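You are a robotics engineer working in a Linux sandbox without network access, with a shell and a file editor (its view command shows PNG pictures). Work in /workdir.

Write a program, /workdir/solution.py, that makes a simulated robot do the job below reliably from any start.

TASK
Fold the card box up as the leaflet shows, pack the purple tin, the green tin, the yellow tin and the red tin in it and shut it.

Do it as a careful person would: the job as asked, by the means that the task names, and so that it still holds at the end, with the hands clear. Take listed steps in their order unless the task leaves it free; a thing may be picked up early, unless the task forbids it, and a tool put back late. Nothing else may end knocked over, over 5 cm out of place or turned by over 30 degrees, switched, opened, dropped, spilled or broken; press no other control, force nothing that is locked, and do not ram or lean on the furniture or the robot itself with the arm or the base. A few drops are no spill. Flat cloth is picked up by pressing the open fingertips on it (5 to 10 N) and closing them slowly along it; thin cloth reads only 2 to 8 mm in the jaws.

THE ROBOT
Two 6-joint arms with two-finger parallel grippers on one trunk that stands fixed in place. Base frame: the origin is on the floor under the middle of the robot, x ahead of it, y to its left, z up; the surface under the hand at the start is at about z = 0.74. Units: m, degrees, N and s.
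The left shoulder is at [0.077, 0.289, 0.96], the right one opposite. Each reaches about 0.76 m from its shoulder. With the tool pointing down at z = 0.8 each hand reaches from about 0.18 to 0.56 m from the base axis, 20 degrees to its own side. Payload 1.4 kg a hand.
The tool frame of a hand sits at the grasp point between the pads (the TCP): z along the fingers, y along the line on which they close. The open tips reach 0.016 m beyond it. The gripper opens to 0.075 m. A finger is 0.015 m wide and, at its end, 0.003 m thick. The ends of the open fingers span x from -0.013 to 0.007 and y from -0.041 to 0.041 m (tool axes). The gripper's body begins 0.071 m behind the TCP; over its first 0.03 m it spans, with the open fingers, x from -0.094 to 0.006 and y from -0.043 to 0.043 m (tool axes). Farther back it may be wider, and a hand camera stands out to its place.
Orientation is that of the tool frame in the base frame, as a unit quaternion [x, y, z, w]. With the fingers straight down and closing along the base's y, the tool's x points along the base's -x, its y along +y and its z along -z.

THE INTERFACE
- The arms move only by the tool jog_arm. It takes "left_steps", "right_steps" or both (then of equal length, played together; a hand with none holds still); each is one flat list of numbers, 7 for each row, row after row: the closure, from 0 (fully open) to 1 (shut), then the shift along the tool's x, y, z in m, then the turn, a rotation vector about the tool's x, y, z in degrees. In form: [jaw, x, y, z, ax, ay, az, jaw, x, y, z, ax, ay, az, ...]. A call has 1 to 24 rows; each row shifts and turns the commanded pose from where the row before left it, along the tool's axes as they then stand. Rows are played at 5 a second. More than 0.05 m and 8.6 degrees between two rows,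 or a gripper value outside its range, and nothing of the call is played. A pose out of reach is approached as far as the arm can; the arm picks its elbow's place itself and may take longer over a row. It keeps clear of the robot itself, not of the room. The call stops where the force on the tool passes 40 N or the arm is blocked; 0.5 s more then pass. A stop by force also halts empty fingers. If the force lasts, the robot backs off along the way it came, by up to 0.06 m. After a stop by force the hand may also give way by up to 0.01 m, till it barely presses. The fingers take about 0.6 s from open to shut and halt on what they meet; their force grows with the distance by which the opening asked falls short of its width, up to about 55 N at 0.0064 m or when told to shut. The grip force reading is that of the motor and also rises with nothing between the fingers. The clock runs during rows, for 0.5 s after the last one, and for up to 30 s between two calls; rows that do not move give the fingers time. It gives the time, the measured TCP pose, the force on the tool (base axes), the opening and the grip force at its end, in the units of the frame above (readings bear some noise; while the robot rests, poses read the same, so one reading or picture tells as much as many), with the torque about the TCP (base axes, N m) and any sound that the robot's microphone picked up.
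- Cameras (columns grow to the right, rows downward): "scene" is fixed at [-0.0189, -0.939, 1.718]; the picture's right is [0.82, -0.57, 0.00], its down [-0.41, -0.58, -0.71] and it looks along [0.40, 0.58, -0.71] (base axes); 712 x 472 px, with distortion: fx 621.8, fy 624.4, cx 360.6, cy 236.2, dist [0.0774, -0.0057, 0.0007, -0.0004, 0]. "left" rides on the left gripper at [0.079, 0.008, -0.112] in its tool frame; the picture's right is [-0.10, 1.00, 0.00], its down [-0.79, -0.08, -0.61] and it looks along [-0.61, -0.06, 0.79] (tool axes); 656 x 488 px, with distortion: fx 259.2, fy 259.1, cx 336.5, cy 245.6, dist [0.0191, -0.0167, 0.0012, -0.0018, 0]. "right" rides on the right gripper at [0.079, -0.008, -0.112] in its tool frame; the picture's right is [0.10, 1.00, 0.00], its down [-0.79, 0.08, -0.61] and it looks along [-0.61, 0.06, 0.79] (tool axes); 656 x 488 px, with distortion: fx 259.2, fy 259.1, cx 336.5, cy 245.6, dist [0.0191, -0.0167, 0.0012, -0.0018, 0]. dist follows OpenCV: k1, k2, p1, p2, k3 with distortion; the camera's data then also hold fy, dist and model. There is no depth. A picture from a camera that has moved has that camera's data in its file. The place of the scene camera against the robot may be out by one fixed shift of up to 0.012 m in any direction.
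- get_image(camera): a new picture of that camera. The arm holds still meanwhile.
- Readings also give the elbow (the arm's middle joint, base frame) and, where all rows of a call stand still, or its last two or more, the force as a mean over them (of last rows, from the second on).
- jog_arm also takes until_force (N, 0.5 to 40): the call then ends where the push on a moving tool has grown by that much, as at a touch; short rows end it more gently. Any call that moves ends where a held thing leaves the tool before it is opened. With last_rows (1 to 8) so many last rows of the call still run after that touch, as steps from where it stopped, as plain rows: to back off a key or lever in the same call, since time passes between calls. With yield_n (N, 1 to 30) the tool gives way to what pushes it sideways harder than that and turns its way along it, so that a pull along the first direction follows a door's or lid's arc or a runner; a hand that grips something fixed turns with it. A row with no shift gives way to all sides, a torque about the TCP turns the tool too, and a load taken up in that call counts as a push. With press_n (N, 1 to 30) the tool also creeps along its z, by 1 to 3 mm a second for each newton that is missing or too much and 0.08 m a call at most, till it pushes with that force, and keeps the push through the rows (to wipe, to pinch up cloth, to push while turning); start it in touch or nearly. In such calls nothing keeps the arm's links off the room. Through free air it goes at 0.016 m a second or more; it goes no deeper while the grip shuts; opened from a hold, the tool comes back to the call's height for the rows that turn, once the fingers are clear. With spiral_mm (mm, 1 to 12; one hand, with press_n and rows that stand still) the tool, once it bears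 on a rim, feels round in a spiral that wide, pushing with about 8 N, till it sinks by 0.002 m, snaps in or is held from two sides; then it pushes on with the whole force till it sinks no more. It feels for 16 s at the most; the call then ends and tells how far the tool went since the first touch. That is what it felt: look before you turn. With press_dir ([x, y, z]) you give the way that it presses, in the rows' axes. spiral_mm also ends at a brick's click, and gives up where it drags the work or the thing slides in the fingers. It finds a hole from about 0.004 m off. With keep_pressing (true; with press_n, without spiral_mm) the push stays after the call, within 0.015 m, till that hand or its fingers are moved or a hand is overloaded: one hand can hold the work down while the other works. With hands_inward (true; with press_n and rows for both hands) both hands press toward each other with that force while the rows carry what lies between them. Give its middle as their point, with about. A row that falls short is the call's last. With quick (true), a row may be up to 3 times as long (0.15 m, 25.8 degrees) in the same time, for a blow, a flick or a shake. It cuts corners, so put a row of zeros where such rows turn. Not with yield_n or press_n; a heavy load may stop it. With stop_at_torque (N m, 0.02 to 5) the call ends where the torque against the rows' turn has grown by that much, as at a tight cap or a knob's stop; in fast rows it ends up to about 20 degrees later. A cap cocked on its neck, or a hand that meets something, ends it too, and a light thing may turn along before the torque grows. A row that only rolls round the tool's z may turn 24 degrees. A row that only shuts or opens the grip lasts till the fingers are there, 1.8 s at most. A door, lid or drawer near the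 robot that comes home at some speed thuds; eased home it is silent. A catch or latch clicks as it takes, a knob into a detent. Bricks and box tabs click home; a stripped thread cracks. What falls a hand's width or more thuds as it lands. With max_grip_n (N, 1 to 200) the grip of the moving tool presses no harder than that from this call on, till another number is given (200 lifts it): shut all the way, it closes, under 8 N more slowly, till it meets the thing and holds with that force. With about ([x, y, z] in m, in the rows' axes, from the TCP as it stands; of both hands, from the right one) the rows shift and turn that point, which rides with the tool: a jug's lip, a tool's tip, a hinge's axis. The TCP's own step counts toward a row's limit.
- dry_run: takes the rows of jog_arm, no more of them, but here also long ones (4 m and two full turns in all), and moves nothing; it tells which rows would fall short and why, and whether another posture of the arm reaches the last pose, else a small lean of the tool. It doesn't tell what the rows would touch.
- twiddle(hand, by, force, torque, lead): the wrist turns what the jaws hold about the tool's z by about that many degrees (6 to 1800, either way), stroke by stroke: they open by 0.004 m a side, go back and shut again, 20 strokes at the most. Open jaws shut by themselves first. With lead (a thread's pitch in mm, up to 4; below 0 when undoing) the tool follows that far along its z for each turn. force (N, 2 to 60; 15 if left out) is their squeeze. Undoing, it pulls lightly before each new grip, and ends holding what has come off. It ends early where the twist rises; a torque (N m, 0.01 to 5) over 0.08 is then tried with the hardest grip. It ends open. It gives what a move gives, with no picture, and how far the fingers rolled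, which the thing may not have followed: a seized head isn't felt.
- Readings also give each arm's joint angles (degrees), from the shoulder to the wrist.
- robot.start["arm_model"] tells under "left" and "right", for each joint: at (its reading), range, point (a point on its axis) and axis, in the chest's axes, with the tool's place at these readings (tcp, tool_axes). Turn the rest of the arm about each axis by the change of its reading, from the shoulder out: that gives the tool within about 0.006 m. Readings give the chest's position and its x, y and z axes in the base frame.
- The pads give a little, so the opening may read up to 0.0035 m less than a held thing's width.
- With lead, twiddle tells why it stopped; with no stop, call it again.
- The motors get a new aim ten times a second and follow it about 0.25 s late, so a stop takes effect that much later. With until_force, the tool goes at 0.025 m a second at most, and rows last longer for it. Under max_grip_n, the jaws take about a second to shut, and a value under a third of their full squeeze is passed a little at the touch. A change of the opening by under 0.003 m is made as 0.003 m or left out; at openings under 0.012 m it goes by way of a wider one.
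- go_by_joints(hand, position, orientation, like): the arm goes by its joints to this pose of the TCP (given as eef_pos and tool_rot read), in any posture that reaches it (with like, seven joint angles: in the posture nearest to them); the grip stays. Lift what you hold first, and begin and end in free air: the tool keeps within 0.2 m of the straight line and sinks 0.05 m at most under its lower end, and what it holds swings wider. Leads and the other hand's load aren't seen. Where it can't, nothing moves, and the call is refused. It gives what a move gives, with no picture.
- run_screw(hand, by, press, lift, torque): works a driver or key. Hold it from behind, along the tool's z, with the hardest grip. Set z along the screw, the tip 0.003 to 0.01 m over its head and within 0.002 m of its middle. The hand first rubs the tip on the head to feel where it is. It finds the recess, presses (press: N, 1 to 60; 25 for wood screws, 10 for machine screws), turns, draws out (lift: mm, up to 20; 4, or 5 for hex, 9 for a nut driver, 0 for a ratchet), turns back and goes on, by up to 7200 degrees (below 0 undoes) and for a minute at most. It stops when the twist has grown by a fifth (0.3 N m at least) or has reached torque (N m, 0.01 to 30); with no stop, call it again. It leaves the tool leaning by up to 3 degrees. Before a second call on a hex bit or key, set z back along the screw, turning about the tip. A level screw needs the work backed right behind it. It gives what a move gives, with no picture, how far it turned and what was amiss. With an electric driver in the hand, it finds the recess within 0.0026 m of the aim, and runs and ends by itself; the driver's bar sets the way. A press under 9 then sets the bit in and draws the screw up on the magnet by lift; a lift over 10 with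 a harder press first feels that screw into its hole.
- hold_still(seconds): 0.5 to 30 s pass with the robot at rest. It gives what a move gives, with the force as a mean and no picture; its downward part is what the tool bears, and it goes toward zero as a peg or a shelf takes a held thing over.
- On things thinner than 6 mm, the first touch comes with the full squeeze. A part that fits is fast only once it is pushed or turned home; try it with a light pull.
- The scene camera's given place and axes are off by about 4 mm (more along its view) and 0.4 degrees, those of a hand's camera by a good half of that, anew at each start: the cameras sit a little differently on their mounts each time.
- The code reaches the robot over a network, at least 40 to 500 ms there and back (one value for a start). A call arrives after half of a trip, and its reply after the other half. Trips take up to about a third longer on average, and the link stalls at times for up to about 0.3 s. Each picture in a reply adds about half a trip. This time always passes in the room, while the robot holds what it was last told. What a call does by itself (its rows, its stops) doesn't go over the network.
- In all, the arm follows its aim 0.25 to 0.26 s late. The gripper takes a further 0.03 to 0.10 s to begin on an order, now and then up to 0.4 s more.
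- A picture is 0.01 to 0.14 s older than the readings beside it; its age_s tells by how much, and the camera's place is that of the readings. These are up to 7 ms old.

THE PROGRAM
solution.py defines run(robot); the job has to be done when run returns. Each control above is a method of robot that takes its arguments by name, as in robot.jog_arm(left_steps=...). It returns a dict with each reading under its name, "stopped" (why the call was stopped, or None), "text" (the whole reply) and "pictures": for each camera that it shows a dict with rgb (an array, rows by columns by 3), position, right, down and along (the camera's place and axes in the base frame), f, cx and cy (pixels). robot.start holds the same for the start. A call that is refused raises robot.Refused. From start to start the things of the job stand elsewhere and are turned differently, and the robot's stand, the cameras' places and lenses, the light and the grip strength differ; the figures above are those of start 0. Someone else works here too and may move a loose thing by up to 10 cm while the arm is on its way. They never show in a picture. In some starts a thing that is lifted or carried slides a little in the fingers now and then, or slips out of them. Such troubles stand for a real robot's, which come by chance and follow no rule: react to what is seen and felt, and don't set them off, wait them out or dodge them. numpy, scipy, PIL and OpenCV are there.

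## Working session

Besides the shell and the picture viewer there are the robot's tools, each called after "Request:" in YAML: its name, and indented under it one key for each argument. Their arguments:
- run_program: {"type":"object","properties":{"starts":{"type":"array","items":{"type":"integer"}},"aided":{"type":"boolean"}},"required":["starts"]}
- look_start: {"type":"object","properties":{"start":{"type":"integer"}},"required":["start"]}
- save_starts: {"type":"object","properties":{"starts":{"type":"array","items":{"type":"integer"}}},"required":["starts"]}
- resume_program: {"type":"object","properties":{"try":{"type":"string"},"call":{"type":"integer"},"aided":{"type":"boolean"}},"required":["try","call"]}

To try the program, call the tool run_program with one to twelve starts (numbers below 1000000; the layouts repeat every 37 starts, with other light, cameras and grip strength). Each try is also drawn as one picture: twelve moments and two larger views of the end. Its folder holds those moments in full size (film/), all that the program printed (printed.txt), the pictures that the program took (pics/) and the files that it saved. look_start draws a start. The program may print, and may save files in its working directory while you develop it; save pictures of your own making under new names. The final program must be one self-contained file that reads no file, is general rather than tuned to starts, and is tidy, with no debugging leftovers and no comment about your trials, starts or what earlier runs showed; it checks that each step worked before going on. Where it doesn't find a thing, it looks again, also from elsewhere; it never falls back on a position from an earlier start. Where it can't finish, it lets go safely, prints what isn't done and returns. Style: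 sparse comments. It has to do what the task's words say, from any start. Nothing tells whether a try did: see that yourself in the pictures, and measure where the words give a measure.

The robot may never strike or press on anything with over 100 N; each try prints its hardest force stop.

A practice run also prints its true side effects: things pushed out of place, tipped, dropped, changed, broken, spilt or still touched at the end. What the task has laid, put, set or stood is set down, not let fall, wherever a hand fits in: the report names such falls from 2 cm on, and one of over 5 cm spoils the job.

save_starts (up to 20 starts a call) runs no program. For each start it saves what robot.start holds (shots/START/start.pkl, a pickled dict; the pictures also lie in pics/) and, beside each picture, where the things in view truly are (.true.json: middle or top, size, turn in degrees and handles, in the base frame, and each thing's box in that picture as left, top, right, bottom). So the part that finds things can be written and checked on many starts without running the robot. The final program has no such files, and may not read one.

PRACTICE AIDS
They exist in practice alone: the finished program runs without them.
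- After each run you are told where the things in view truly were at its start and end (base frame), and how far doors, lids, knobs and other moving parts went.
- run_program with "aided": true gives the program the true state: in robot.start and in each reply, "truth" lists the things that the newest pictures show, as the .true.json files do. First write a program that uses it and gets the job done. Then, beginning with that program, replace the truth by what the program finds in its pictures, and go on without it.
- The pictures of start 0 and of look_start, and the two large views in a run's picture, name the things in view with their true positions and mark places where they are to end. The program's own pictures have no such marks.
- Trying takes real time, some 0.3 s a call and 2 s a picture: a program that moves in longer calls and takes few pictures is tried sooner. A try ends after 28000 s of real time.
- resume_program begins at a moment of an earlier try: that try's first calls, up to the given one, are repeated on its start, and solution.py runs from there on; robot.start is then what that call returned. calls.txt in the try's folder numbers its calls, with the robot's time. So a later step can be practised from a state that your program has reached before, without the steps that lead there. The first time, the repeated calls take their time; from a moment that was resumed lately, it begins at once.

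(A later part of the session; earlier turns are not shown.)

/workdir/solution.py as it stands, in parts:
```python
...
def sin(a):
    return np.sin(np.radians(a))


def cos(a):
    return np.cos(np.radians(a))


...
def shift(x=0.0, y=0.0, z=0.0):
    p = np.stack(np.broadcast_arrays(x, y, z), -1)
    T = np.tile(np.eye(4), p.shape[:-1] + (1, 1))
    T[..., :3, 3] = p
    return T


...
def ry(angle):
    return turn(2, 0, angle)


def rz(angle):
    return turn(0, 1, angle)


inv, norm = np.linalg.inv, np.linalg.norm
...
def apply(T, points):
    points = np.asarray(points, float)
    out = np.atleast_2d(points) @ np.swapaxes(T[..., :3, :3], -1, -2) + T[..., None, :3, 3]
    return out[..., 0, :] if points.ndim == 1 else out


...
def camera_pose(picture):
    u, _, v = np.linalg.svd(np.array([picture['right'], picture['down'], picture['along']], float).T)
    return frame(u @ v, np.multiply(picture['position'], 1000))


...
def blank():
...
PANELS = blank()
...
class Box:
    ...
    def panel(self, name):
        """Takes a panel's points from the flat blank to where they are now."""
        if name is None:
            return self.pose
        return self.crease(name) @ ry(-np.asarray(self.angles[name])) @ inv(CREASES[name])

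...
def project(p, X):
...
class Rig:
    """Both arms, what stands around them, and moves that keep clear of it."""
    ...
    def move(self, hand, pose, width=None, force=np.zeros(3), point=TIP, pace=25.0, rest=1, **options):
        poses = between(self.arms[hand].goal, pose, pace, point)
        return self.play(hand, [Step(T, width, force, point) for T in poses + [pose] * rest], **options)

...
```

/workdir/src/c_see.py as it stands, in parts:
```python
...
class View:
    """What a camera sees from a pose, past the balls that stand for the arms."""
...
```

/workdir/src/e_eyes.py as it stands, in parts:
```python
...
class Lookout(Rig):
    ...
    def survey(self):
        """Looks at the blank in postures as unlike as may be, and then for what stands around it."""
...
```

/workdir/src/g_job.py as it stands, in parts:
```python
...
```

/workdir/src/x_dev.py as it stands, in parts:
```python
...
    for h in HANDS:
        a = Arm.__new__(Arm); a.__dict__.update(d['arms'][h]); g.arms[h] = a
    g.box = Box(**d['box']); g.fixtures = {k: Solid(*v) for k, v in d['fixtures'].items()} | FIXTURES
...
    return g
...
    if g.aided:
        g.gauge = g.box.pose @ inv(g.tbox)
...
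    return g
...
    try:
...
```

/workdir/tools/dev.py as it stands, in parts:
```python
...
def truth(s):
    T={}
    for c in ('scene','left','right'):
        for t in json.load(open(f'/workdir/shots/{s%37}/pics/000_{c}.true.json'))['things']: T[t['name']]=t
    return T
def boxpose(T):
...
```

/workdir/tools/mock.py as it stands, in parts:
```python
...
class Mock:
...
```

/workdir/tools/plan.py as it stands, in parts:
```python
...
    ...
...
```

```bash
        spot = apply(inv(G) @ hold.poses[:, 0], TIP)
        i, pose = self.pair(Task(hand, poses, cost, conditions), hold, 'fold the ' + name, lambda a, b: abs(v[a] - spot[b, 1]) / 200 - spot[b, 0] / 400)
        print('  v', v[i], 'facing', facing[i], 'lean', lean[i], 'cant', cant[i], 'wide', wide[i])  #d
        G = self.approach(hand, shift(z=35) @ poses[i, 0], gape[i, 0]) @ G
        self.hold(OTHER[hand], pose, 25, along(G, 2, 0, 0))
        there, home = ([Step(*step) for step in zip(*steps(rows, i))] for rows in (way, back))
        self.play(hand, [Step(shift(z=z) @ there[0].pose) for z in (16, 6)] + there[:5])
        self.follow(hand, there[5:] + there[-1:] * 2)
        print('  over', self.state('scene'))  #d
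        self.play(hand, home)
        self.let_go(OTHER[hand])

    def fold_ear(self, name, most):
        """One finger sweeps the ear round while the other stays outside the side; the jaws then close on both."""
        side, front = PANELS[name].parent, 'front' in name
        hand, rest = 'left' if front else 'right', self.box.angles[name]
        box = self.box.but({side: max(self.box.angles[side], 85)})
        E = box.crease(name)
        inward = -np.sign(E[2, 1])
        H = E @ rx(90 * inward)
        angles = np.r_[rest - 24, rest - 12, np.linspace(rest, most, 17)]
        x = 42 * cos(angles) + 1.5 * sin(angles)
        y = 42 * sin(angles) - 1.5 * cos(angles) - np.interp(angles, (70, 100), (5, 0))
        gape = np.maximum(y + np.interp(angles, (118, 142), (25, 2.5)), 14)
        tilt, swing, cant = grid([30, 36, 42, 50], [-24, -12, 0, 12, 24], [-10, 0, 10])
        point = np.stack(np.broadcast_arrays(-8, -inward * gape / 2, 16), -1)
        poses = placed(H @ shift(x, inward * y, 0) @ rz(swing * np.interp(angles, (60, 130), (1, 0.3))) @ rx(cant) @ ori(180, tilt, 180), point)
        push = np.interp(angles, (rest - 12, rest + 10, max(100, rest + 11), 140), (0, 0.8, 0.8, 0))
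        force = along(H, -push * sin(angles), inward * push * cos(angles), 0)
        key = np.arange(0, len(angles), 3)
        conditions = dict(width=gape[key], force=force[key], point=point[key], touch=(name, side), box=box.but({name: np.maximum(angles[key], rest)}))
        cost = abs(tilt - 44) / 30 + abs(swing) / 60 + abs(cant) / 30
        hold = self.holds(OTHER[hand], [-30, 0, 30], [-30, -65, -112] if front else [20, 50], 20)
        i, pose = self.pair(Task(hand, poses[:, key], cost, conditions), hold, 'fold the ' + name)
        print('  tilt', tilt[i], 'swing', swing[i], 'cant', cant[i])  #d
        fix = self.approach(hand, shift(z=45) @ poses[i, 0], gape[0])
        steps = [Step(*step) for step in zip(fix @ poses[i], gape, force, point)]
        self.hold(OTHER[hand], pose, 20)
        self.play(hand, [Step(shift(z=20) @ steps[0].pose), steps[0]])
        self.follow(hand, steps + steps[-1:])
        print('  over', self.state(hand))  #d
        back = [step._replace(force=np.zeros(3)) for step, angle in zip(steps, angles) if angle > 70][::-1]
        self.play(hand, back + [Step(shift(z=z) @ back[-1].pose) for z in (0, 20, 45)])
        self.let_go(OTHER[hand])

    def roll_front(self):
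        """One finger rolls the front wall up and over the ears, then the other backs it from outside."""
        hand, G = 'left', self.ground('front')
        stage = np.arange(0.75, len(ROLLING) - 0.9, 0.25)
        *angles, tilt, gape, overlap, push, lift = table_of(ROLLING, stage)
        edge = apply(inv(G) @ self.box.but(dict(zip(ROLL, angles))).panel('inner'), [0, 194.5, 0])
        heading = np.maximum(sum(angles), 102 - tilt)
        u = edge[:, 0] - overlap * cos(heading) + np.interp(heading, (150, 200), (3, 0)) + 12 * (stage < 1)
        z = np.maximum(edge[:, 2] - overlap * sin(heading), 0.5)
        v, facing, first, last = grid([-35, -15, 15, 35], [-1, 1], [-25, -12, 0, 12, 25], np.arange(-45, 46, 11.25))
        R = G @ shift(u, v, z) @ ry(tilt) @ rx(first + (last - first) * np.clip((stage - 9.5) / 1.5, 0, 1)) @ rz(90 * facing) @ DOWN
        point = (facing * gape / 2)[..., None] * [0, 1, 0] + TIP + (toe(R) - TIP) * (z < 15)[:, None]
        poses, force = placed(R, point), along(G, -push, 0, lift)
        key = np.arange(1, len(stage), 4)
        box = self.box.but({name: a[key] for name, a in zip(ROLL, angles)})
        roll = Task(hand, poses[:, key], abs(first) / 60 + abs(last) / 120 + abs(v) / 150,
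                    dict(width=gape[key], force=force[key], point=point[:, key], box=box, touch=ROLL + ('base',)))
        cost = roll.cost + np.clip(1 - self.rate(hand, roll.poses, **roll.conditions), 0, None)[:, None] * 2
        i, press = self.pair(Task(hand, poses[:, -1:], cost, dict(width=15, touch=ROLL + ('base',))), self.ridge(), 'press the tabs home')
        same = (v == v[i]) & (facing == facing[i]) & (last == last[i])
        i, pose = self.pair(roll._replace(cost=roll.cost + 99 * ~same), self.holds('right', [-20, 0, 20], [-65, -50, -35], 25), 'fold the front wall')
        print('  v', v[i], 'facing', facing[i], 'cant', first[i], last[i])  #d
        before = self.box.pose
        poses = self.approach(hand, shift(z=30) @ poses[i, 0], 0) @ poses[i]
        self.hold('right', pose, 25)
        steps = [Step(*step) for step in zip(shift(z=self.land(hand, poses[0], point[i, 0])) @ poses, gape, force, point[i])]
        self.busy.add(hand)
        self.follow(hand, steps)
        self.play(hand, [steps[-1]._replace(width=0)] * 5, max_grip_n=14)
        print('  rolled w %.1f' % self.arms[hand].width, self.state('right'))  #d
        self.box.angles.update(front=90, top=60, inner=120)
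        for end in ('near ', 'far '):
            self.box.angles.update({end + 'side': 90, end + 'front ear': 90})
        self.let_go('right')
        self.latch(self.box.pose @ inv(before) @ press)

    def ridge(self):
        """Ways to press on the front wall's top."""
        v, facing, swing, tilt, cant = grid([-55, -40, -25, 25, 40, 55], [-1, 1], [-40, -20, 0, 20, 40], [-25, -12, 0], np.arange(-45, 46, 15))
        R = self.ground('front') @ shift(-5, v, np.array([58, 85])) @ ry(tilt) @ rx(cant) @ rz(90 + 90 * facing + swing) @ DOWN
        conditions = dict(width=0, force=np.array([(0, 0, -34), (0, 0, 0)]), touch=ROLL, box=self.box.but(dict(front=90, top=60, inner=120)))
        return Task('right', placed(R, TIP), abs(tilt) / 50 + abs(cant) / 100 + abs(swing) / 100 + abs(v) / 200, conditions)

    def latch(self, pose):
        """The right hand presses on the wall's top while the left one, which pinches it, draws the tabs down into their slots."""
        left, right = self.arms['left'], self.arms['right']
        pose = self.approach('right', shift(z=25) @ pose, 0) @ pose
        self.land('right', pose)
        pose, force = shift(*(apply(right.pose, TIP) - apply(pose, TIP))) @ pose, np.array([0, 0, -15.0])
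        self.heard, pinch = '', left.goal
        for push in (25, 30, 33, 33):
            self.play('right', [Step(pose, 0, force)] * 3)
            force[2] -= 0.8 * np.clip(push + right.force[2], -10, 10)
        print('  pressed', apply(inv(self.ground('front')) @ right.pose, TIP).round(1), right.force.round(), self.state('right'))  #d
        for depth, pull in ((3, 8), (6, 14), (9, 18), (12, 22)):
            if self.heard.count('click') < 2:
                self.play('left', [Step(shift(z=-depth) @ pinch, 0, np.array([0, 0, -pull]))] * 3)
                print('  down', depth, 'w %.1f' % left.width, left.force.round(), right.force.round(), self.heard)  #d
        if self.heard.count('click') < 2:
            self.play('left', [Step(shift(z=-8) @ pinch, 18)] * 4)
            for grip in (4, 7, 10):
                self.play('left', [Step(left.goal, 0)] * 7, max_grip_n=grip)
                print('  light', grip, 'w %.1f' % left.width, right.force.round(), self.heard, self.state('right'))  #d
        self.play('left', [Step(left.pose)] * 2)
        self.let_go('right')
        self.play('left', [Step(left.goal, 30)] * 4, max_grip_n=200)
        self.let_go('left', 60)

    def tipped(self, angle):
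        G = self.box.crease('back')
        return Box(G @ ry(angle) @ inv(G) @ self.box.pose, self.box.angles | {'back': angle})

    def fold_back(self):
        """The right hand pins the lid while a left fingertip tips the tray up onto its back wall."""
        hand, arm, flat = 'left', self.arms['left'], self.box.but({'back': 0})
        angles = np.r_[0, 0, 0, np.linspace(0, 93, 21)]
        off, push = np.r_[14, 6, 0, np.zeros(21)], np.r_[0, 0, 2, np.full(21, 4.0)]
        trays = self.tipped(angles).pose
        v, roll, first, last, cant = grid([-30, 0, 30], [-180, -135, -90, -45, 0], [25, 35, 45], [0, 20, 40], [-30, -15, 0, 15, 30])
        R = self.box.pose @ rx(-(first + (last - first) * angles / 90)) @ ry(cant) @ rz(roll) @ DOWN
        R[..., :3, 3] = (trays @ shift(v, WALL + 5 + off, 36))[..., :3, 3]
        poses, force = placed(R, TIP), along(trays, 0, -push, 0)
        key = [0, 3, 8, 13, 18, 23]
        work = Task(hand, poses[:, key], abs(cant) / 100 + abs(v) / 200 + abs(first - 45) / 100 + abs(last - 20) / 200 + abs(roll + 90) / 400,
                    dict(width=0, force=force[key], box=self.tipped(angles[key]), touch=ROLL))
        i, pose = self.pair(work, self.holds('right', [-20, 0, 20], [-235, -210, -185], 20, self.tipped(90)), 'fold the back wall')
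        print('  v', v[i], 'roll', roll[i], 'tilt', first[i], last[i], 'cant', cant[i])  #d
        poses = self.approach(hand, shift(z=35) @ poses[i, 0], 0) @ poses[i]
        steps = [Step(T, 0, f) for T, f in zip(poses, force)]
        self.hold('right', pose, 20, height=25 + 140 * sin(self.box.angles['back']))
        self.move(hand, poses[0])
        self.follow(hand, steps)
        print('  over', self.state('scene'))  #d
        self.play(hand, [step._replace(force=step.force * k / 12) for k, step in list(enumerate(steps[11:]))[::-1]])
        self.move(hand, shift(*along(trays[11], 0, 25, 0)) @ poses[11])
        self.let_go('right', 130)
        over = shift(*along(trays, 0, -8, 26).T) @ poses
        self.move(hand, shift(z=40) @ arm.goal)
        self.move(hand, over[14])
        self.play(hand, [Step(T) for T in over[14:2:-1]])
        self.let_go(hand, 40)

    def press_flat(self):
        """Lays the lid down again for its flaps to be folded."""
        lid = self.holds('right', [-20, 0, 20], [-235, -210, -185], 8, self.box.but({'back': 0}))
        i, pose = self.pair(lid, self.holds('left', [-30, 0, 30], [20, 50], 15), 'lay the lid flat')
        self.hold('left', pose, 15)
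        self.hold('right', lid.poses[i, 0], 8, height=25 + 160 * np.tan(np.radians(self.box.angles['back'])))
        self.let_go('right', 60)
        self.let_go('left', 60)

    def carry(self, hand, wall, B):
        """Slides the box to the pose B by a wall that stands."""
        boxes = Box(np.array([self.box.pose, B]), self.box.angles)
        G = boxes.crease(wall) @ ry(90 - self.box.angles[wall]) @ shift(-3.3 * (wall == 'front'))
        v, facing, cant = grid([-45, -20, 0, 20, 45], [-1, 1], np.arange(-45, 46, 7.5))
        poses = placed(G @ shift(0, v, 28) @ rx(cant) @ rz(90 * facing) @ DOWN, TIP)
        poses = poses[self.choose(hand, poses, 25, abs(cant) / 100 + abs(v) / 150, 'slide the box', box=boxes, touch=family(wall) + ROLL[3:])]
        if OTHER[hand] not in self.busy:
            self.park(OTHER[hand])
        poses[0] = self.approach(hand, shift(z=45) @ poses[0], 40) @ poses[0]
        self.move(hand, poses[0], pace=15)
        self.play(hand, [Step(poses[0], 0)] * 6, max_grip_n=20)
        self.move(hand, poses[1], pace=10, rest=2)
        self.box.pose = B
        self.play(hand, [Step(poses[1], 35)] * 4, max_grip_n=200)
        self.let_go(hand, 45)

    def spot(self, hand, colour, place):
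        """Where the tin is in the hand's own reckoning, if it is near that place."""
        view = self.picture(hand)
        pose, score = locate([view], tin_shape(colour), shift(*place), (20, 20, 0), (4, 2))
        self.record('tin', hand, view, (colour, pose, score))  #d
        if score < 0.3:
            raise Trouble(f'the {colour} tin is not where it should be')
        return pose[:3, 3]

    def pack(self, colour, x, y):
        """Sets a tin down in the tray."""
        place = self.tins.pop(colour)
        ends = np.array([shift(*place) @ rz(yaw_of(self.box.pose)), self.box.pose @ shift(x, y, CARD)])
        roll, tilt, spin = grid(np.arange(-180, 180, 15), [-24, -12, 0, 12, 24], np.arange(-90, 91, 30))
        poses = ends @ placed(rz(roll + spin * np.array([1, 0])) @ shift(z=9) @ ry(tilt) @ DOWN, TIP)
        cost, gapes = abs(tilt) / 80 + abs(spin) / 400, np.array([GAPE, 62])
        try:
            hand = max(HANDS, key=lambda hand: merit(self.rate(hand, poses, gapes), cost[:, 0]).max())
            i = self.choose(hand, poses, gapes, cost, f'pack the {colour} tin')
        finally:
            self.tins[colour] = place
        arm, (start, end) = self.arms[hand], poses[i]
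        print('  roll', roll[i], 'tilt', tilt[i], 'spin', spin[i])  #d
        self.go(hand, shift(z=55) @ start, GAPE)
        start = shift(*(self.spot(hand, colour, place) - place)) @ start
        del self.tins[colour]
        self.move(hand, start, pace=10, rest=3)
        self.play(hand, [Step(start, 0)] * 7, max_grip_n=25)
        if abs(arm.width - 2 * TIN_RADIUS) > 4:
            raise Trouble(f'missed the {colour} tin')
        self.laden.add(hand)
        try:
            self.move(hand, shift(z=70) @ start, pace=15)
            self.go(hand, shift(z=67) @ end)
            print('  held w %.1f' % arm.width, self.state(hand))  #d
            if arm.width < 2 * TIN_RADIUS - 6:
                raise Trouble(f'the {colour} tin slipped')
            self.land(hand, end)
        except Trouble:
            if arm.width > 2 * TIN_RADIUS - 6:
                self.move(hand, shift(z=70) @ arm.goal, pace=15)
                self.go(hand, shift(z=70) @ start)
                self.land(hand, start)
            raise
        finally:
            self.laden.discard(hand)
        self.play(hand, [Step(arm.goal, 62)] * 4, max_grip_n=200)
        self.move(hand, shift(z=70) @ end, pace=15, rest=2)
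        self.tins[colour] = self.spot(hand, colour, ends[1, :3, 3])

    def shut(self):
        """A right fingertip sweeps the lid over. The left hand straddles the front wall, and its inner finger steers the tuck flap in."""
        stage = np.arange(0, len(SHUTTING) - 0.9, 0.25)
        back, lid, r, off, push = table_of(np.maximum(SHUTTING, [self.box.angles['back'], self.box.angles['lid'], 0, 0, 0]), stage)
        box = self.box.but(dict(back=back, lid=lid))
        F = box.panel('lid')
        v, roll, first, last, cant = grid([-20, 0, 20], [0, 90, 180], [22, 30, 38], [8, 16, 24], [-24, -12, 0, 12, 24])
        R = self.box.pose @ rx(first + (last - first) * np.clip(stage - 4, 0, 3) / 3) @ ry(cant) @ rz(roll) @ DOWN
        R[..., :3, 3] = (F @ shift(v, -137.7 - r, -off - 2 * (stage < 6)))[..., :3, 3]
        poses, force = placed(R, TIP), along(F, 0, 0, push) * np.where(stage[:, None] > 6.5, [0, 0, 1], 1)
        key = np.arange(0, len(stage), 4)
        work = Task('right', poses[:, key], abs(cant) / 100 + abs(v) / 200 + (38 - first) / 60 + last / 100,
                    dict(width=0, force=force[key], box=box.pick((slice(None), key)), touch=('lid', 'tuck')))
        tilt = np.r_[np.linspace(55, 15, 9), 23, 31, 38]
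        gape = (10 + 12 * sin(tilt)) / cos(tilt) + 2
        u, facing, lean = grid([-20, 0, 20], [0, 180], [-24, -12, 0, 12, 24])
        pad = -(cos(facing) * gape / 2)[..., None] * [0, 1, 0] + [0, 0, 4]
        horn = placed(self.box.pose @ shift(u, 78, 54) @ rx(-tilt) @ ry(lean) @ rz(facing) @ DOWN, pad)
        i, pose = self.pair(work, Task('left', horn[:, [0, 4, 8]], abs(u) / 100 + abs(lean) / 60, dict(width=gape[[0, 4, 8]], touch=ROLL)), 'shut the lid')
        j = np.argmin(abs(horn[:, 0] - pose).sum((1, 2)))
        print('  v', v[i], 'roll', roll[i], 'tilt', first[i], last[i], 'cant', cant[i], 'L', u[j], facing[j], lean[j])  #d
        steps = [Step(T, 0, f) for T, f in zip(poses[i], force)]
        self.go('right', steps[0].pose, 0)
        fix = self.approach('left', shift(z=45) @ pose, gape[0] + 16)
        horn = [Step(T, g, np.array([0, 0, -6 * sin(t)]), p) for T, g, t, p in zip(fix @ horn[j], gape, tilt, pad[j])]
        self.move('left', shift(z=6) @ horn[0].pose, pace=10)
        self.play('left', horn[:1] * 4)
        self.busy |= set(HANDS)
        self.follow('right', steps[:29] + steps[28:29])
        print('  swept', self.state('left'))  #d
        self.follow('left', horn[1:9] + horn[8:9] * 2)
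        print('  horn', self.state('left'))  #d
        self.follow('right', steps[29:33] + steps[32:33] * 2)
        print('  down', self.state('left'))  #d
        for n in range(3):
            self.play('left', [horn[9 + n]] * 2)
            self.play('right', [steps[34 + n]] * 3)
        print('  in', self.state('left'))  #d
        self.move('left', horn[-1].pose @ shift(z=-45), pace=8)
        self.follow('right', steps[37:] + steps[-1:] * 2)
        self.let_go('right', 100)
        self.busy.clear()
E
cat > src/g_job.py <<'E'


SPRING = 0.58
SPOTS = dict(zip(HUES, [(-37, -36), (37, -36), (-37, 27), (37, 27)]))
LATCHED = dict(front=90.0, top=93.0, inner=87.0)


def any_angle(name, most=110):
    return {name: np.arange(0, most, 1.5)}


class Job(Hands):
    """The steps in their order; each is looked at afterward and done again where needed."""

    def until(self, what, done, act, check, tries=4):
        self.doing = what
        for _ in range(tries):
            if done():
                return
            print('==', what)  #d
            try:
                act()
            except Trouble as trouble:
                print(f'{what}: {trouble}')
                self.withdraw()
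            check()
            self.checkpoint(what)  #d
        if not done():
            raise Trouble('it did not work out')

    def flap(self, name, most, least):
        def act():
            if self.box.angles[name] < 8:
                self.pry(name, LENGTHS[name], family(name) + (PANELS[name].parent,), [-25, 0, 25])
                self.box.angles[name] = 19
            else:
                self.sweep(name, most)
                self.box.angles[name] = SPRING * most

        self.until('fold the ' + name, lambda: self.box.angles[name] >= least, act, lambda: self.inspect(any_angle(name)), 6)

    def ear(self, name):
        side, mosts = PANELS[name].parent, iter((152, 158, 162, 162))

        def act():
            self.fold_ear(name, next(mosts))
            self.box.angles[name] = 88

        self.until('fold the ' + name, lambda: self.box.angles[name] >= 76, act, lambda: self.inspect(any_angle(name, 125)))

    def front(self):
        rests = np.transpose([(0, 0, 0), (0, 5, 7), (8, 8, 14), (45, 10, 15), (52, 15, 45), (52, 35, 68), (70, 45, 70)])
        states = {name: np.r_[np.interp(np.arange(0, 6, 0.1), range(7), row), LATCHED[name]] for name, row in zip(ROLL, rests)}

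        def act():
            if sum(self.box.angles[name] for name in LATCHED) < 5:
                self.pry('top', 60, ROLL[:3], [-47, -15, 0, 15, 47])
                self.box.angles.update(top=6, inner=6)
            else:
                self.roll_front()
                self.box.angles.update(LATCHED)

        self.until('fold the front wall', lambda: self.box.angles['top'] > 75, act, lambda: self.inspect(states), 6)

    def back(self):
        def act():
            self.fold_back()
            self.box.angles['back'] = 29

        self.until('fold the back wall', lambda: self.box.angles['back'] > 17, act, lambda: self.inspect(any_angle('back', 70)))

    def flat(self):
        def act():
            self.press_flat()
            self.box.angles['back'] = 3

        self.until('lay the lid flat', lambda: self.box.angles['back'] < 10, act, lambda: self.inspect(any_angle('back', 70)))

    def tin(self, colour):
        def done():
            return colour in self.tins and abs(apply(inv(self.box.pose), self.tins[colour])[:2]).max() < 60

        self.until(f'pack the {colour} tin', done, lambda: self.pack(colour, *SPOTS[colour]), lambda: done() or self.find_tin(colour), 5)

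    def lid(self):
        back, lid = (a[:, 0] for a in grid(np.arange(8, 90, 4), np.arange(0, 96, 4.5)))

        def act():
            self.shut()
            self.box.angles.update(back=88, lid=94, tuck=85)

        self.until('shut the lid', lambda: self.box.angles['back'] + self.box.angles['lid'] > 174, act, lambda: self.inspect(dict(back=back, lid=lid)))

    def steps(self):
        ends = ('near ', 'far ')
        return ([partial(self.flap, end + 'side', 148, 78) for end in ends] + [partial(self.ear, end + 'front ear') for end in ends]
                + [self.front] + [partial(self.ear, end + 'back ear') for end in ends] + [self.back, self.flat]
                + [partial(self.flap, end + 'wing', 174, 88) for end in ends] + [partial(self.flap, 'tuck', 112, 52), self.back]
                + [partial(self.tin, colour) for colour in HUES] + [self.lid])
E
python3 - <<'E'
s=open('/workdir/src/a_kin.py').read()
s=s.replace("import cached_property","import cached_property, partial").replace("class Trouble(Exception):\n    pass\n","class Trouble(Exception):\n    pass\n\n\nclass Unreachable(Trouble):\n    pass\n")
open('/workdir/src/a_kin.py','w').write(s)
s=open('/workdir/src/b_box.py').read()
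s=s.replace("class Box:",'''def family(*names):
    """These panels and all that hang on them."""
    children = [name for name, panel in PANELS.items() if panel.parent in names]
    return names + (family(*children) if children else ())


class Box:''')
open('/workdir/src/b_box.py','w').write(s)
s=open('/workdir/src/c_see.py').read()
a=s.index("def moved_by"); b=s.index("def unit(")
s=s[:a]+'''def moved_by(names):
    return np.isin(list(PANELS), family(*names))[OWNER]


'''+s[b:]
open('/workdir/src/c_see.py','w').write(s)
s=open('/workdir/src/d_rig.py').read()
s=s.replace("print('  plan', what, hand, 'score %.2f of %.2f' % (score[best], score.max()))","self.planned(what, score[best], np.ravel(cost)[short][best], hand)")
s=s.replace("raise Trouble(f'found no way for the {hand} hand to {what}')","raise Unreachable(f'found no way for the {hand} hand to {what}')")
open('/workdir/src/d_rig.py','w').write(s)
E
cat > src/x_dev.py <<'E'


import pickle, os, time
NAMES = {'card box ' + k: v for k, v in {'front wall': 'front', 'wall top': 'top', 'inner wall': 'inner', 'back wall': 'back', 'lid': 'lid', 'tuck flap': 'tuck'}.items()}
for _a, _b in (('right', 'near'), ('left', 'far')):
    for _c, _d in (('side', 'side'), ('front ear', 'front ear'), ('back ear', 'back ear'), ('lid wing', 'wing')):
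        NAMES[f'card box {_a} {_c}'] = f'{_b} {_d}'
def _short(k): return ''.join(w[0] for w in k.split()) if ' ' in k else k
def _note(g, reply):
    if not hasattr(g, 'ta'): g.ta = {}; g.tbox = None; g.ttins = {}; g.shown = {}; g.ttilt = 0
    truth = reply.get('truth') or []; g.fresh = set()
    for t in truth:
        n = t['name']
        if 'now' in t:
            k = NAMES.get(n, 'tuck' if 'flap' in n else n); g.ta[k] = t['now']; g.fresh.add(k)
        elif n.endswith(' tin'): g.ttins[n[:-4]] = np.array(t['centre']) * 1000 - [0, 0, 10]
        elif n == 'card box':
            c = np.array(t['centre']) * 1000; yaw = (t['yaw']) % 360 - 180; num = den = 0
            for u in truth:
                k = NAMES.get(u['name'])
                if k in PANELS and PANELS[k].parent == 'base' and 'pivot' in u:
                    m = PANELS[k].hinge; d = np.array(u['pivot'][:2]) * 1000 - c[:2]
                    num += m[0] * d[1] - m[1] * d[0]; den += m[0] * d[0] + m[1] * d[1]
            if den > 10000 and t['tilt'] < 3: yaw = (atan(num, den) + yaw) / 2
            g.tbox = shift(c[0], c[1], TABLE) @ rz(yaw); g.ttilt = t['tilt']; g.fresh.add('box')
_call = Rig.call
def _call2(g, name, **a):
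    g.calls = getattr(g, 'calls', 0) + 1; r = _call(g, name, **a)
    if name == 'get_image': _note(g, r)
    return r
Rig.call = _call2
def _where(g, B):
    if g.tbox is None: return ''
    D = inv(B) @ getattr(g, 'gauge', np.eye(4)) @ g.tbox
    return 'd(%.0f %.0f %.1f)%s ' % (D[0, 3], D[1, 3], yaw_of(D), ('' if 'box' in g.fresh else '~') + (' t%s' % g.ttilt if g.ttilt else ''))
def _state(g, cam):
    if not getattr(g, 'aided', False): return ''
    g.call('get_image', camera=cam)
    return _where(g, g.box.pose) + ' '.join('%s=%.0f' % (_short(k), v) for k, v in g.ta.items() if k in g.fresh and abs(v - g.box.angles.get(k, 0)) > 2.5)
Rig.state = _state
def _planned(g, what, score, cost, text):
    print('  plan', what, '%.2f cost %.2f' % (score, cost), text)
Rig.planned = _planned
def _trace(g, hand, k, step, lag):
    if norm(lag) > 7 or norm(g.arms[hand].force) > 18: print('   lag', hand, k, (g.box.pose[:3, :3].T @ lag).round(), (g.box.pose[:3, :3].T @ g.arms[hand].force).round())
Rig.trace = _trace
def _record(g, kind, hand, view, fit, scans=None):
    d = dict(kind=kind, hand=hand, lens={k: v for k, v in view.lens.items() if k != 'rgb'}, jpg=cv2.imencode('.png', view.lens['rgb'])[1], pose=view.pose, top=view.top,
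             free=np.packbits(np.isfinite(view.free)), box=(g.box.pose, dict(g.box.angles)), scans=scans, ta=dict(g.ta), fresh=set(g.fresh), tbox=g.tbox, gauge=getattr(g, 'gauge', np.eye(4)), ttins=dict(g.ttins), tip=apply(g.arms[hand].pose, TIP))
    if kind == 'tin':
        d['tin'] = fit; print('  tin', fit[0], '%.2f' % fit[2], (fit[1][:2, 3] - apply(d['gauge'], g.ttins[fit[0]])[:2]).round(1) if fit[0] in g.ttins else '')
    elif fit is None: print('  ' + kind, hand, 'no fit')
    else:
        names = [n for a in scans or () for n in a]; e = view.pose @ inv(fit.camera) @ fit.box.pose @ inv(g.box.pose); tip = d['tip'] - [0, 0, 25]
        ang = ' '.join('%s=%.0f%s' % (_short(k), v, '/%.0f%s' % (g.ta[k], '' if k in g.fresh else '~') if k in g.ta else '') for k, v in fit.box.angles.items() if k in names or abs(v - g.box.angles[k]) > 4 or (k in g.fresh and abs(v - g.ta[k]) > 3))
        print('  ' + kind, '#%d' % g.calls, hand, '%d/%d' % (fit.matched.sum(), fit.seen.sum()), *['%d/%d' % (fit.matched[moved_by(a)].sum(), fit.seen[moved_by(a)].sum()) for a in scans or ()], 'fix', (apply(e, tip) - tip).round(1), _where(g, fit.box.pose) + ang)
    pickle.dump(d, open('see_%04d.pkl' % g.calls, 'wb'))
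Rig.record = _record
def _checkpoint(g, name):
    d = {k: v for k, v in g.__dict__.items() if k not in ('robot', 'sightings')}
    d.update(arms={h: a.__dict__ for h, a in g.arms.items()}, box=g.box.__dict__, fixtures={k: tuple(v) for k, v in g.fixtures.items()})
    pickle.dump(d, open('at_%d.pkl' % g.calls, 'wb')); print('  checkpoint', g.calls, 'cpu %.0f' % time.process_time())
Rig.checkpoint = _checkpoint
def restore(robot, run, call, cls=None):
    d = pickle.load(open('/workdir/runs/%s/at_%d.pkl' % (run, call), 'rb')); cls = cls or Job
    g = cls.__new__(cls); g.__dict__.update(d); g.robot = robot; g.sightings = []
    for h in HANDS:
        a = Arm.__new__(Arm); a.__dict__.update(d['arms'][h]); g.arms[h] = a
    g.box = Box(**d['box']); g.fixtures = {k: Solid(*v) for k, v in d['fixtures'].items()} | FIXTURES
    g.aided = 'truth' in robot.start
    return g
def begin(robot):
    g = Job(robot); _note(g, robot.start); g.aided = 'truth' in robot.start; g.next = 0
    g.find_blank(); g.survey()
    if g.aided:
        g.gauge = g.box.pose @ inv(g.tbox)
        print('gauge', untwist(inv(g.tbox) @ g.box.pose).round(1), {k: (v - apply(g.gauge, g.ttins[k]))[:2].round().tolist() for k, v in g.tins.items() if k in g.ttins})
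    print('box', g.box.pose[:2, 3].round(), '%.0f' % yaw_of(g.box.pose), 'top', g.top.round().tolist()); g.checkpoint('cal')
    return g
def why(g, hand, poses, width, force=None, point=TIP, box=None, touch=(), top=1):
    arm = g.arms[hand]; q, slack = arm.solve(poses); pushed = q if force is None else arm.loaded(q, force, point)
    parts = {'j%d' % (j + 1): np.minimum(np.minimum(q, pushed) - LOWEST, HIGHEST - np.maximum(q, pushed))[..., j] / 8 for j in range(6)}
    parts['reach'] = np.minimum(slack, np.minimum(q, pushed)[..., 2] - FORE_BEND - 12) / 10
    c = arm.balls(q, np.broadcast_to(width, slack.shape)); need = np.minimum(0.2 * FROM_TIP, 20)
    for name, solid in (g.fixtures | {n: tin_solid(p) for n, p in g.tins.items()} | (box or g.box).solids()).items():
        gap = distance(solid, c) - RADII
        parts[name] = (np.where(ON_FINGER, np.inf, gap / need) if name in touch else np.where(FROM_TIP > 15, gap / need, np.inf) if name == 'table' else gap / (need + 4)).min(-1)
    parts['trunk'] = (distance(BOARD, balls(hand, pushed, np.broadcast_to(width, slack.shape))) - RADII - 7).min(-1) / 12
    tot = np.min([v.min(-1) for v in parts.values()], 0)
    for i in np.argsort(-tot)[:top]:
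        print('  why', hand, ' '.join('%s[%d]=%.2f' % (k, v[i].argmin(), v[i].min()) for k, v in sorted(parts.items(), key=lambda kv: kv[1][i].min())[:3]))
_rate = Rig.rate
def _rate2(g, hand, poses, width, **k):
    s = _rate(g, hand, poses, width, **k)
    if s.max() < getattr(g, 'explain', -9) and len(s) > 4: why(g, hand, poses, width, **k)
    return s
Rig.rate = _rate2
def carry_on(g, last=99):
    try:
        for k, step in list(enumerate(g.steps()))[g.next:last]:
            g.next = k; step()
    except Trouble as t:
        print('NOT DONE', g.doing, t); g.withdraw()
E
cat > tools/mk.sh <<'E'
#!/bin/bash
cd /workdir; cat src/[a-w]_*.py src/x_dev.py "$@" > solution.py; python3 -m py_compile solution.py
E
cat > tools/plan.py <<'E'
"""Planning only: python3 tools/plan.py [-v] starts..."""
exec(open('/workdir/tools/lib.py').read())
ROOM=pickle.load(open('/workdir/tmp/leaflets.pkl','rb'))
import builtins
class Dry(Job):
    verbose=False
    def __init__(g,s):
        st,B=startdata(s); Job.__init__(g,type('R',(),{'start':st})); g.box=Box(B); L,(near,left,right)=ROOM[s]; T=truth(s); g.log=[]
        if s==26: L=shift(642,-75,TABLE)
        left=round((left-22)/50)*50+22 if s not in(26,24,19) else right+745; near=near if near>100 else 120 if s==12 else 170
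        g.top=np.array([(near,left-745),(L[0,3],left)]); g.fixtures.update(leaflet=leaflet_solid(L),wall=wall_solid(left-765))
        g.tins={c:np.array(T[c+' tin']['centre'])*1000-[0,0,10] for c in HUES}
        for h in HANDS: g.go(h,shift(280,330*SIDE[h],960)@DOWN)
    def go(g,hand,pose,width=None):
        a=g.arms[hand]; a.q=a.aim=a.solve(pose)[0]; a.command=fk(hand,a.q)
    def park(g,hand): g.go(hand,shift(280,330*SIDE[hand],960)@DOWN)
    def play(g,hand,steps,**k): g.arms[hand].width=54; g.go(hand,steps[-1].pose)
    def follow(g,hand,steps): pass
    def land(g,hand,pose,point=None): g.go(hand,pose); return 0
    def look(g,hand): return np.eye(4)
    def inspect(g,*a): pass
    def spot(g,hand,colour,place): return place
    def checkpoint(g,n): pass
    def planned(g,what,score,cost,text):
        g.log.append((what,score,cost))
        if g.verbose: builtins.print('  plan',what,'%.2f cost %.2f'%(score,cost),text)
    def until(g,what,done,act,check,tries=4):
        for _ in range(2):
            if done(): break
            n=len(g.log)
            try: act()
            except Unreachable as e:
                if g.verbose: builtins.print(e)
                g.log[n:]=[(what,-1,0)]; g.busy.clear(); g.fake(what)
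    def fake(g,what):
        A=g.box.angles; n=what.split('the ')[1]
        if n=='front wall': A.update(dict(top=6,inner=6) if A['top']<1 else LATCHED|{e+k:90 for e in('near ','far ') for k in('side','front ear')})
        elif n=='back wall': A['back']=29
        elif n=='lid flat': A['back']=3
        elif n=='lid': A.update(back=88,lid=94)
        elif 'tin' in n: g.tins[n[:-4]]=apply(g.box.pose,[*SPOTS[n[:-4]],3])
        elif 'ear' in n: A[n]=88
        else: A[n]=19 if A[n]<8 else 86 if 'side' in n else 100 if 'wing' in n else 64
def code(what):
    w=what.split(); return ('p' if w[0]=='start' else '')+''.join(x[0] for x in w[2:]).upper()
def report(s,g):
    B=startdata(s)[1]
    builtins.print('%2d %3.0f %4.0f %3.0f lf%3.0f |'%(s,B[0,3],B[1,3],yaw_of(B),g.top[1,0]-B[0,3]),' '.join('%s%s'%(code(w),'!' if sc<0 else ':%.1f'%sc+('c%.1f'%c if c>1 else '')) for w,sc,c in g.log if sc<0.45 or c>1),flush=True)
if __name__=='__main__':
    args=sys.argv[1:]; Dry.verbose='-v' in args
    if not Dry.verbose: print=lambda *a,**k:None
    else: Dry.explain=0.3
    for s in [int(a) for a in args if a!='-v']:
        g=Dry(s)
        for step in g.steps(): step()
        report(s,g)
E
time python3 tools/plan.py -v 1 2>&1 | grep -v "^  hold\|^  over\|^  u \|^  v \|^  tilt\|^  roll\|^  held\|^  down\|^  light" | tail -40
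```

```text
  plan start the near side 1.50 cost 0.00 right
  plan fold the near side 0.88 cost 0.82 work 1.04 hold 1.50 gap 0.88
  plan start the far side 0.52 cost 0.47 right
  plan fold the far side 0.21 cost 0.60 work 0.21 hold 0.27 gap 0.26
  plan fold the near front ear 1.45 cost 0.07 work 1.45 hold 1.50 gap 3.08
  plan fold the far front ear 0.93 cost 0.47 work 0.93 hold 1.50 gap 3.86
  plan start the top 0.52 cost 0.70 left
  plan press the tabs home 0.85 cost 1.25 work 1.50 hold 1.07 gap 0.85
  plan fold the front wall 1.01 cost 0.38 work 1.21 hold 1.36 gap 1.01
  pressed [ -5. -55.  58.] [0. 0. 0.] 
  plan fold the near back ear 0.87 cost 0.07 work 0.87 hold 1.09 gap 0.94
  plan fold the far back ear 0.97 cost 0.15 work 1.50 hold 0.97 gap 1.09
  plan fold the back wall 1.50 cost 0.10 work 1.50 hold 1.50 gap 1.69
  plan lay the lid flat 1.50 cost 0.00 work 1.50 hold 1.50 gap 3.29
  plan start the near wing 0.95 cost 0.47 right
  plan fold the near wing -1.29 cost 0.80 work 0.20 hold 0.87 gap -1.29
found no room for both hands to fold the near wing
  plan start the far wing 1.50 cost 0.05 right
  plan fold the far wing 0.76 cost 0.46 work 1.50 hold 0.76 gap 0.82
  why right wall[0]=-0.19 far wing[2]=0.62 board[0]=2.02
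found no way for the right hand to start the tuck
  plan fold the tuck 0.42 cost 9.86 work 0.42 hold 0.97 gap 0.45
  plan fold the back wall 1.39 cost 0.18 work 1.50 hold 1.43 gap 1.39
  why right near side[1]=0.29 near back ear[1]=0.78 trunk[0]=0.84
  plan pack the purple tin 1.03 cost 0.07 left
  why right reach[0]=-1.20 j6[0]=-1.15 j4[1]=-1.09
  plan pack the green tin 0.30 cost 0.15 left
  why right j6[0]=-2.30 reach[0]=-1.20 inner[1]=-0.53
  plan pack the yellow tin 0.60 cost 0.00 left
  why right j6[0]=-3.69 reach[0]=-3.54 inner[1]=-0.59
  plan pack the red tin 0.53 cost 0.22 left
  why right wall[0]=-1.08 tuck[1]=-0.33 lid[4]=0.19
found no way for the right hand to shut the lid
 1 372  -68 -10 lf160 | FS:0.2 TH:0.8c1.2 NW! T! T:0.4c9.9 GT:0.3 L!
real	0m27.009s
user	0m15.897s
sys	0m0.775s
```

```bash
cd /workdir
export OMP_NUM_THREADS=1; (python3 tools/plan.py $(seq 0 36) > tmp/plan_all.txt 2>&1 &) ; cat > tmp/r.py <<'E'
def run(robot):
    g=begin(robot); carry_on(g,9)
E
tools/mk.sh tmp/r.py && cat > tools/smoke.py <<'E'
"""Runs the start-up with a kinematic stand-in whose cameras draw the flat blank."""
import sys; sys.path.insert(0,'/workdir'); sys.path.insert(0,'/workdir/tools')
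import os, pickle, numpy as np, cv2
import solution as S
from mock import Mock
from dev import truth, boxpose
class Sim(Mock):
    def __init__(s,n):
        Mock.__init__(s,n); c,a=boxpose(truth(n)); s.B=S.shift(c[0]*1000,c[1]*1000,740)@S.rz(np.degrees(a)); s.g=None
        s.mount={h:S.inv(s.T[h])@S.camera_pose(s.start['pictures'][h]) for h in S.HANDS}; s.L=pickle.load(open('/workdir/tmp/leaflets.pkl','rb'))[n]; s.n=n
    def get_image(s,camera):
        p=dict(s.start['pictures'][camera])
        if camera in S.HANDS:
            v=S.View.__new__(S.View); v.lens=p; C=S.inv(s.T[camera]@s.mount[camera]); im=np.zeros_like(p['rgb']); im[:]=(200,120,50)
            def fill(P,col):
                P=np.array(P,float); P=np.vstack([np.linspace(a,b,40) for a,b in zip(P,np.roll(P,-1,0))]); X=S.apply(C,P); X=X[X[:,2]>25]
                if len(X)>2: cv2.fillPoly(im,[(np.clip(v.project(X),-3000,3000)*16).astype(np.int32)],col,cv2.LINE_AA,4)
            L,(near,left,right)=s.L; fill([(near,left,740),(near,right,740),(900,right,740),(900,left,740)],(100,100,95))
            fill(S.apply(L@S.ry(19),[(0,-210,0),(0,210,0),(0,210,280),(0,-210,280)]),(200,200,200))
            box=S.Box(s.B,s.g.box.angles if s.g else None)
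            for k,(n,q) in enumerate(S.PANELS.items()): fill(S.apply(box.panel(n),np.c_[q.outline,np.full(len(q.outline),3)]),tuple(int(c*(1-(0.03*k if box.angles[n] else 0))) for c in (140,110,80)))
            a=np.arange(0,360,45)
            for n,col in zip(S.HUES,((110,60,130),(60,130,60),(200,170,60),(190,60,55))): fill(np.array(truth(s.n)[n+' tin']['centre'])*1000+np.c_[29*S.cos(a),29*S.sin(a),8+0*a],col)
            p['rgb']=im
        return {'pictures':{camera:p},'truth':s.start['truth']}
os.makedirs('/workdir/tmp/mock',exist_ok=True); os.chdir('/workdir/tmp/mock')
m=Sim(int(sys.argv[1])); old=S.Job.__init__
def init(g,robot): old(g,robot); m.g=None; g.survey=lambda:(S.Job.survey(g),setattr(m,'g',g))
S.Job.__init__=init
S.Rig.land=lambda s,h,p,pt=None:(s.move(h,p),0)[1]
S.Rig.trace=lambda *a:None
S.Rig.follow=lambda s,h,steps:s.play(h,steps)
S.run(m)
E
time python3 tools/smoke.py 1 2>&1 | cut -c1-200 | head -90
```

```text
  cal right 149 161 [-0.9  3.8  4.9  0.4 -0.3  0.1] rms 0.00
  cal left 109 117 [-0.2 -0.1  2.7  0.5 -0.3 -0.1] rms 0.01
  cal right 122 129 [-0.1  1.1 -1.1  0.1 -0.1 -0.3] rms 0.02
  cal right 127 131 [ 1.8  2.2  1.   0.5 -0.1 -0.3] rms 0.20
  cal right 91 96 [ 0.9  0.3  0.2  0.1 -0.1  0.1] rms 0.20
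  cal right 108 111 [-0.7 -0.1 -0.4 -0.   0.1  0.2] rms 0.20
  cal right 83 89 [ 0.5 -0.3  0.2 -0.  -0.1 -0. ] rms 0.19
  cal right 85 89 [ 1.  -0.1 -1.2 -0.1 -0.1  0.1] rms 0.22
  cal left 95 119 [-0.3  2.3  0.4  0.1  0.6  0.1] rms 0.22
  cal left 109 113 [ 0.9  1.6 -0.4  0.2  0.1  0. ] rms 0.22
  cal left 95 116 [ 0.1  1.1  0.   0.2 -0.   0.1] rms 0.22
  cal left 124 140 [-1.5  0.4 -0.2  0.1  0.1  0.2] rms 0.23
  seek leaflet [529. -31.] 4.22
  seek table's end [379. 319.] 2.05
  seek table's end [ 379. -424.] 2.94
  seek purple tin [244. 244.] 1.88
  seek green tin [342. 270.] 1.72
  seek yellow tin [421. 241.] 2.62
  seek red tin [505. 227.] 1.99
gauge [-1.5  0.2  0.   0.   0.   0.2] {'purple': [-1.0, -0.0], 'green': [0.0, 0.0], 'yellow': [2.0, -2.0], 'red': [-2.0, -3.0]}
box [371. -68.] -10 top [[169.0, -424.0], [529.0, 319.0]]
Traceback (most recent call last):
  File "/workdir/tools/smoke.py", line 33, in <module>
    S.run(m)
    ~~~~~^^^
  File "/workdir/solution.py", line 1671, in run
    g=begin(robot); carry_on(g,9)
  File "/workdir/solution.py", line 1644, in begin
    print('box', g.box.pose[:2, 3].round(), '%.0f' % yaw_of(g.box.pose), 'top', g.top.round().tolist()); g.checkpoint('cal')
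                                                                                                         ~~~~~~~~~~~~^^^^^^^
  File "/workdir/solution.py", line 1628, in _checkpoint
    pickle.dump(d, open('at_%d.pkl' % g.calls, 'wb')); print('  checkpoint', g.calls, 'cpu %.0f' % time.process_time())
    ~~~~~~~~~~~^^^^^^^^^^^^^^^^^^^^^^^^^^^^^^^^^^^^^^
AttributeError: Can't get local object 'init.<locals>.<lambda>'
real	0m24.551s
user	0m15.450s
sys	0m0.256s
```

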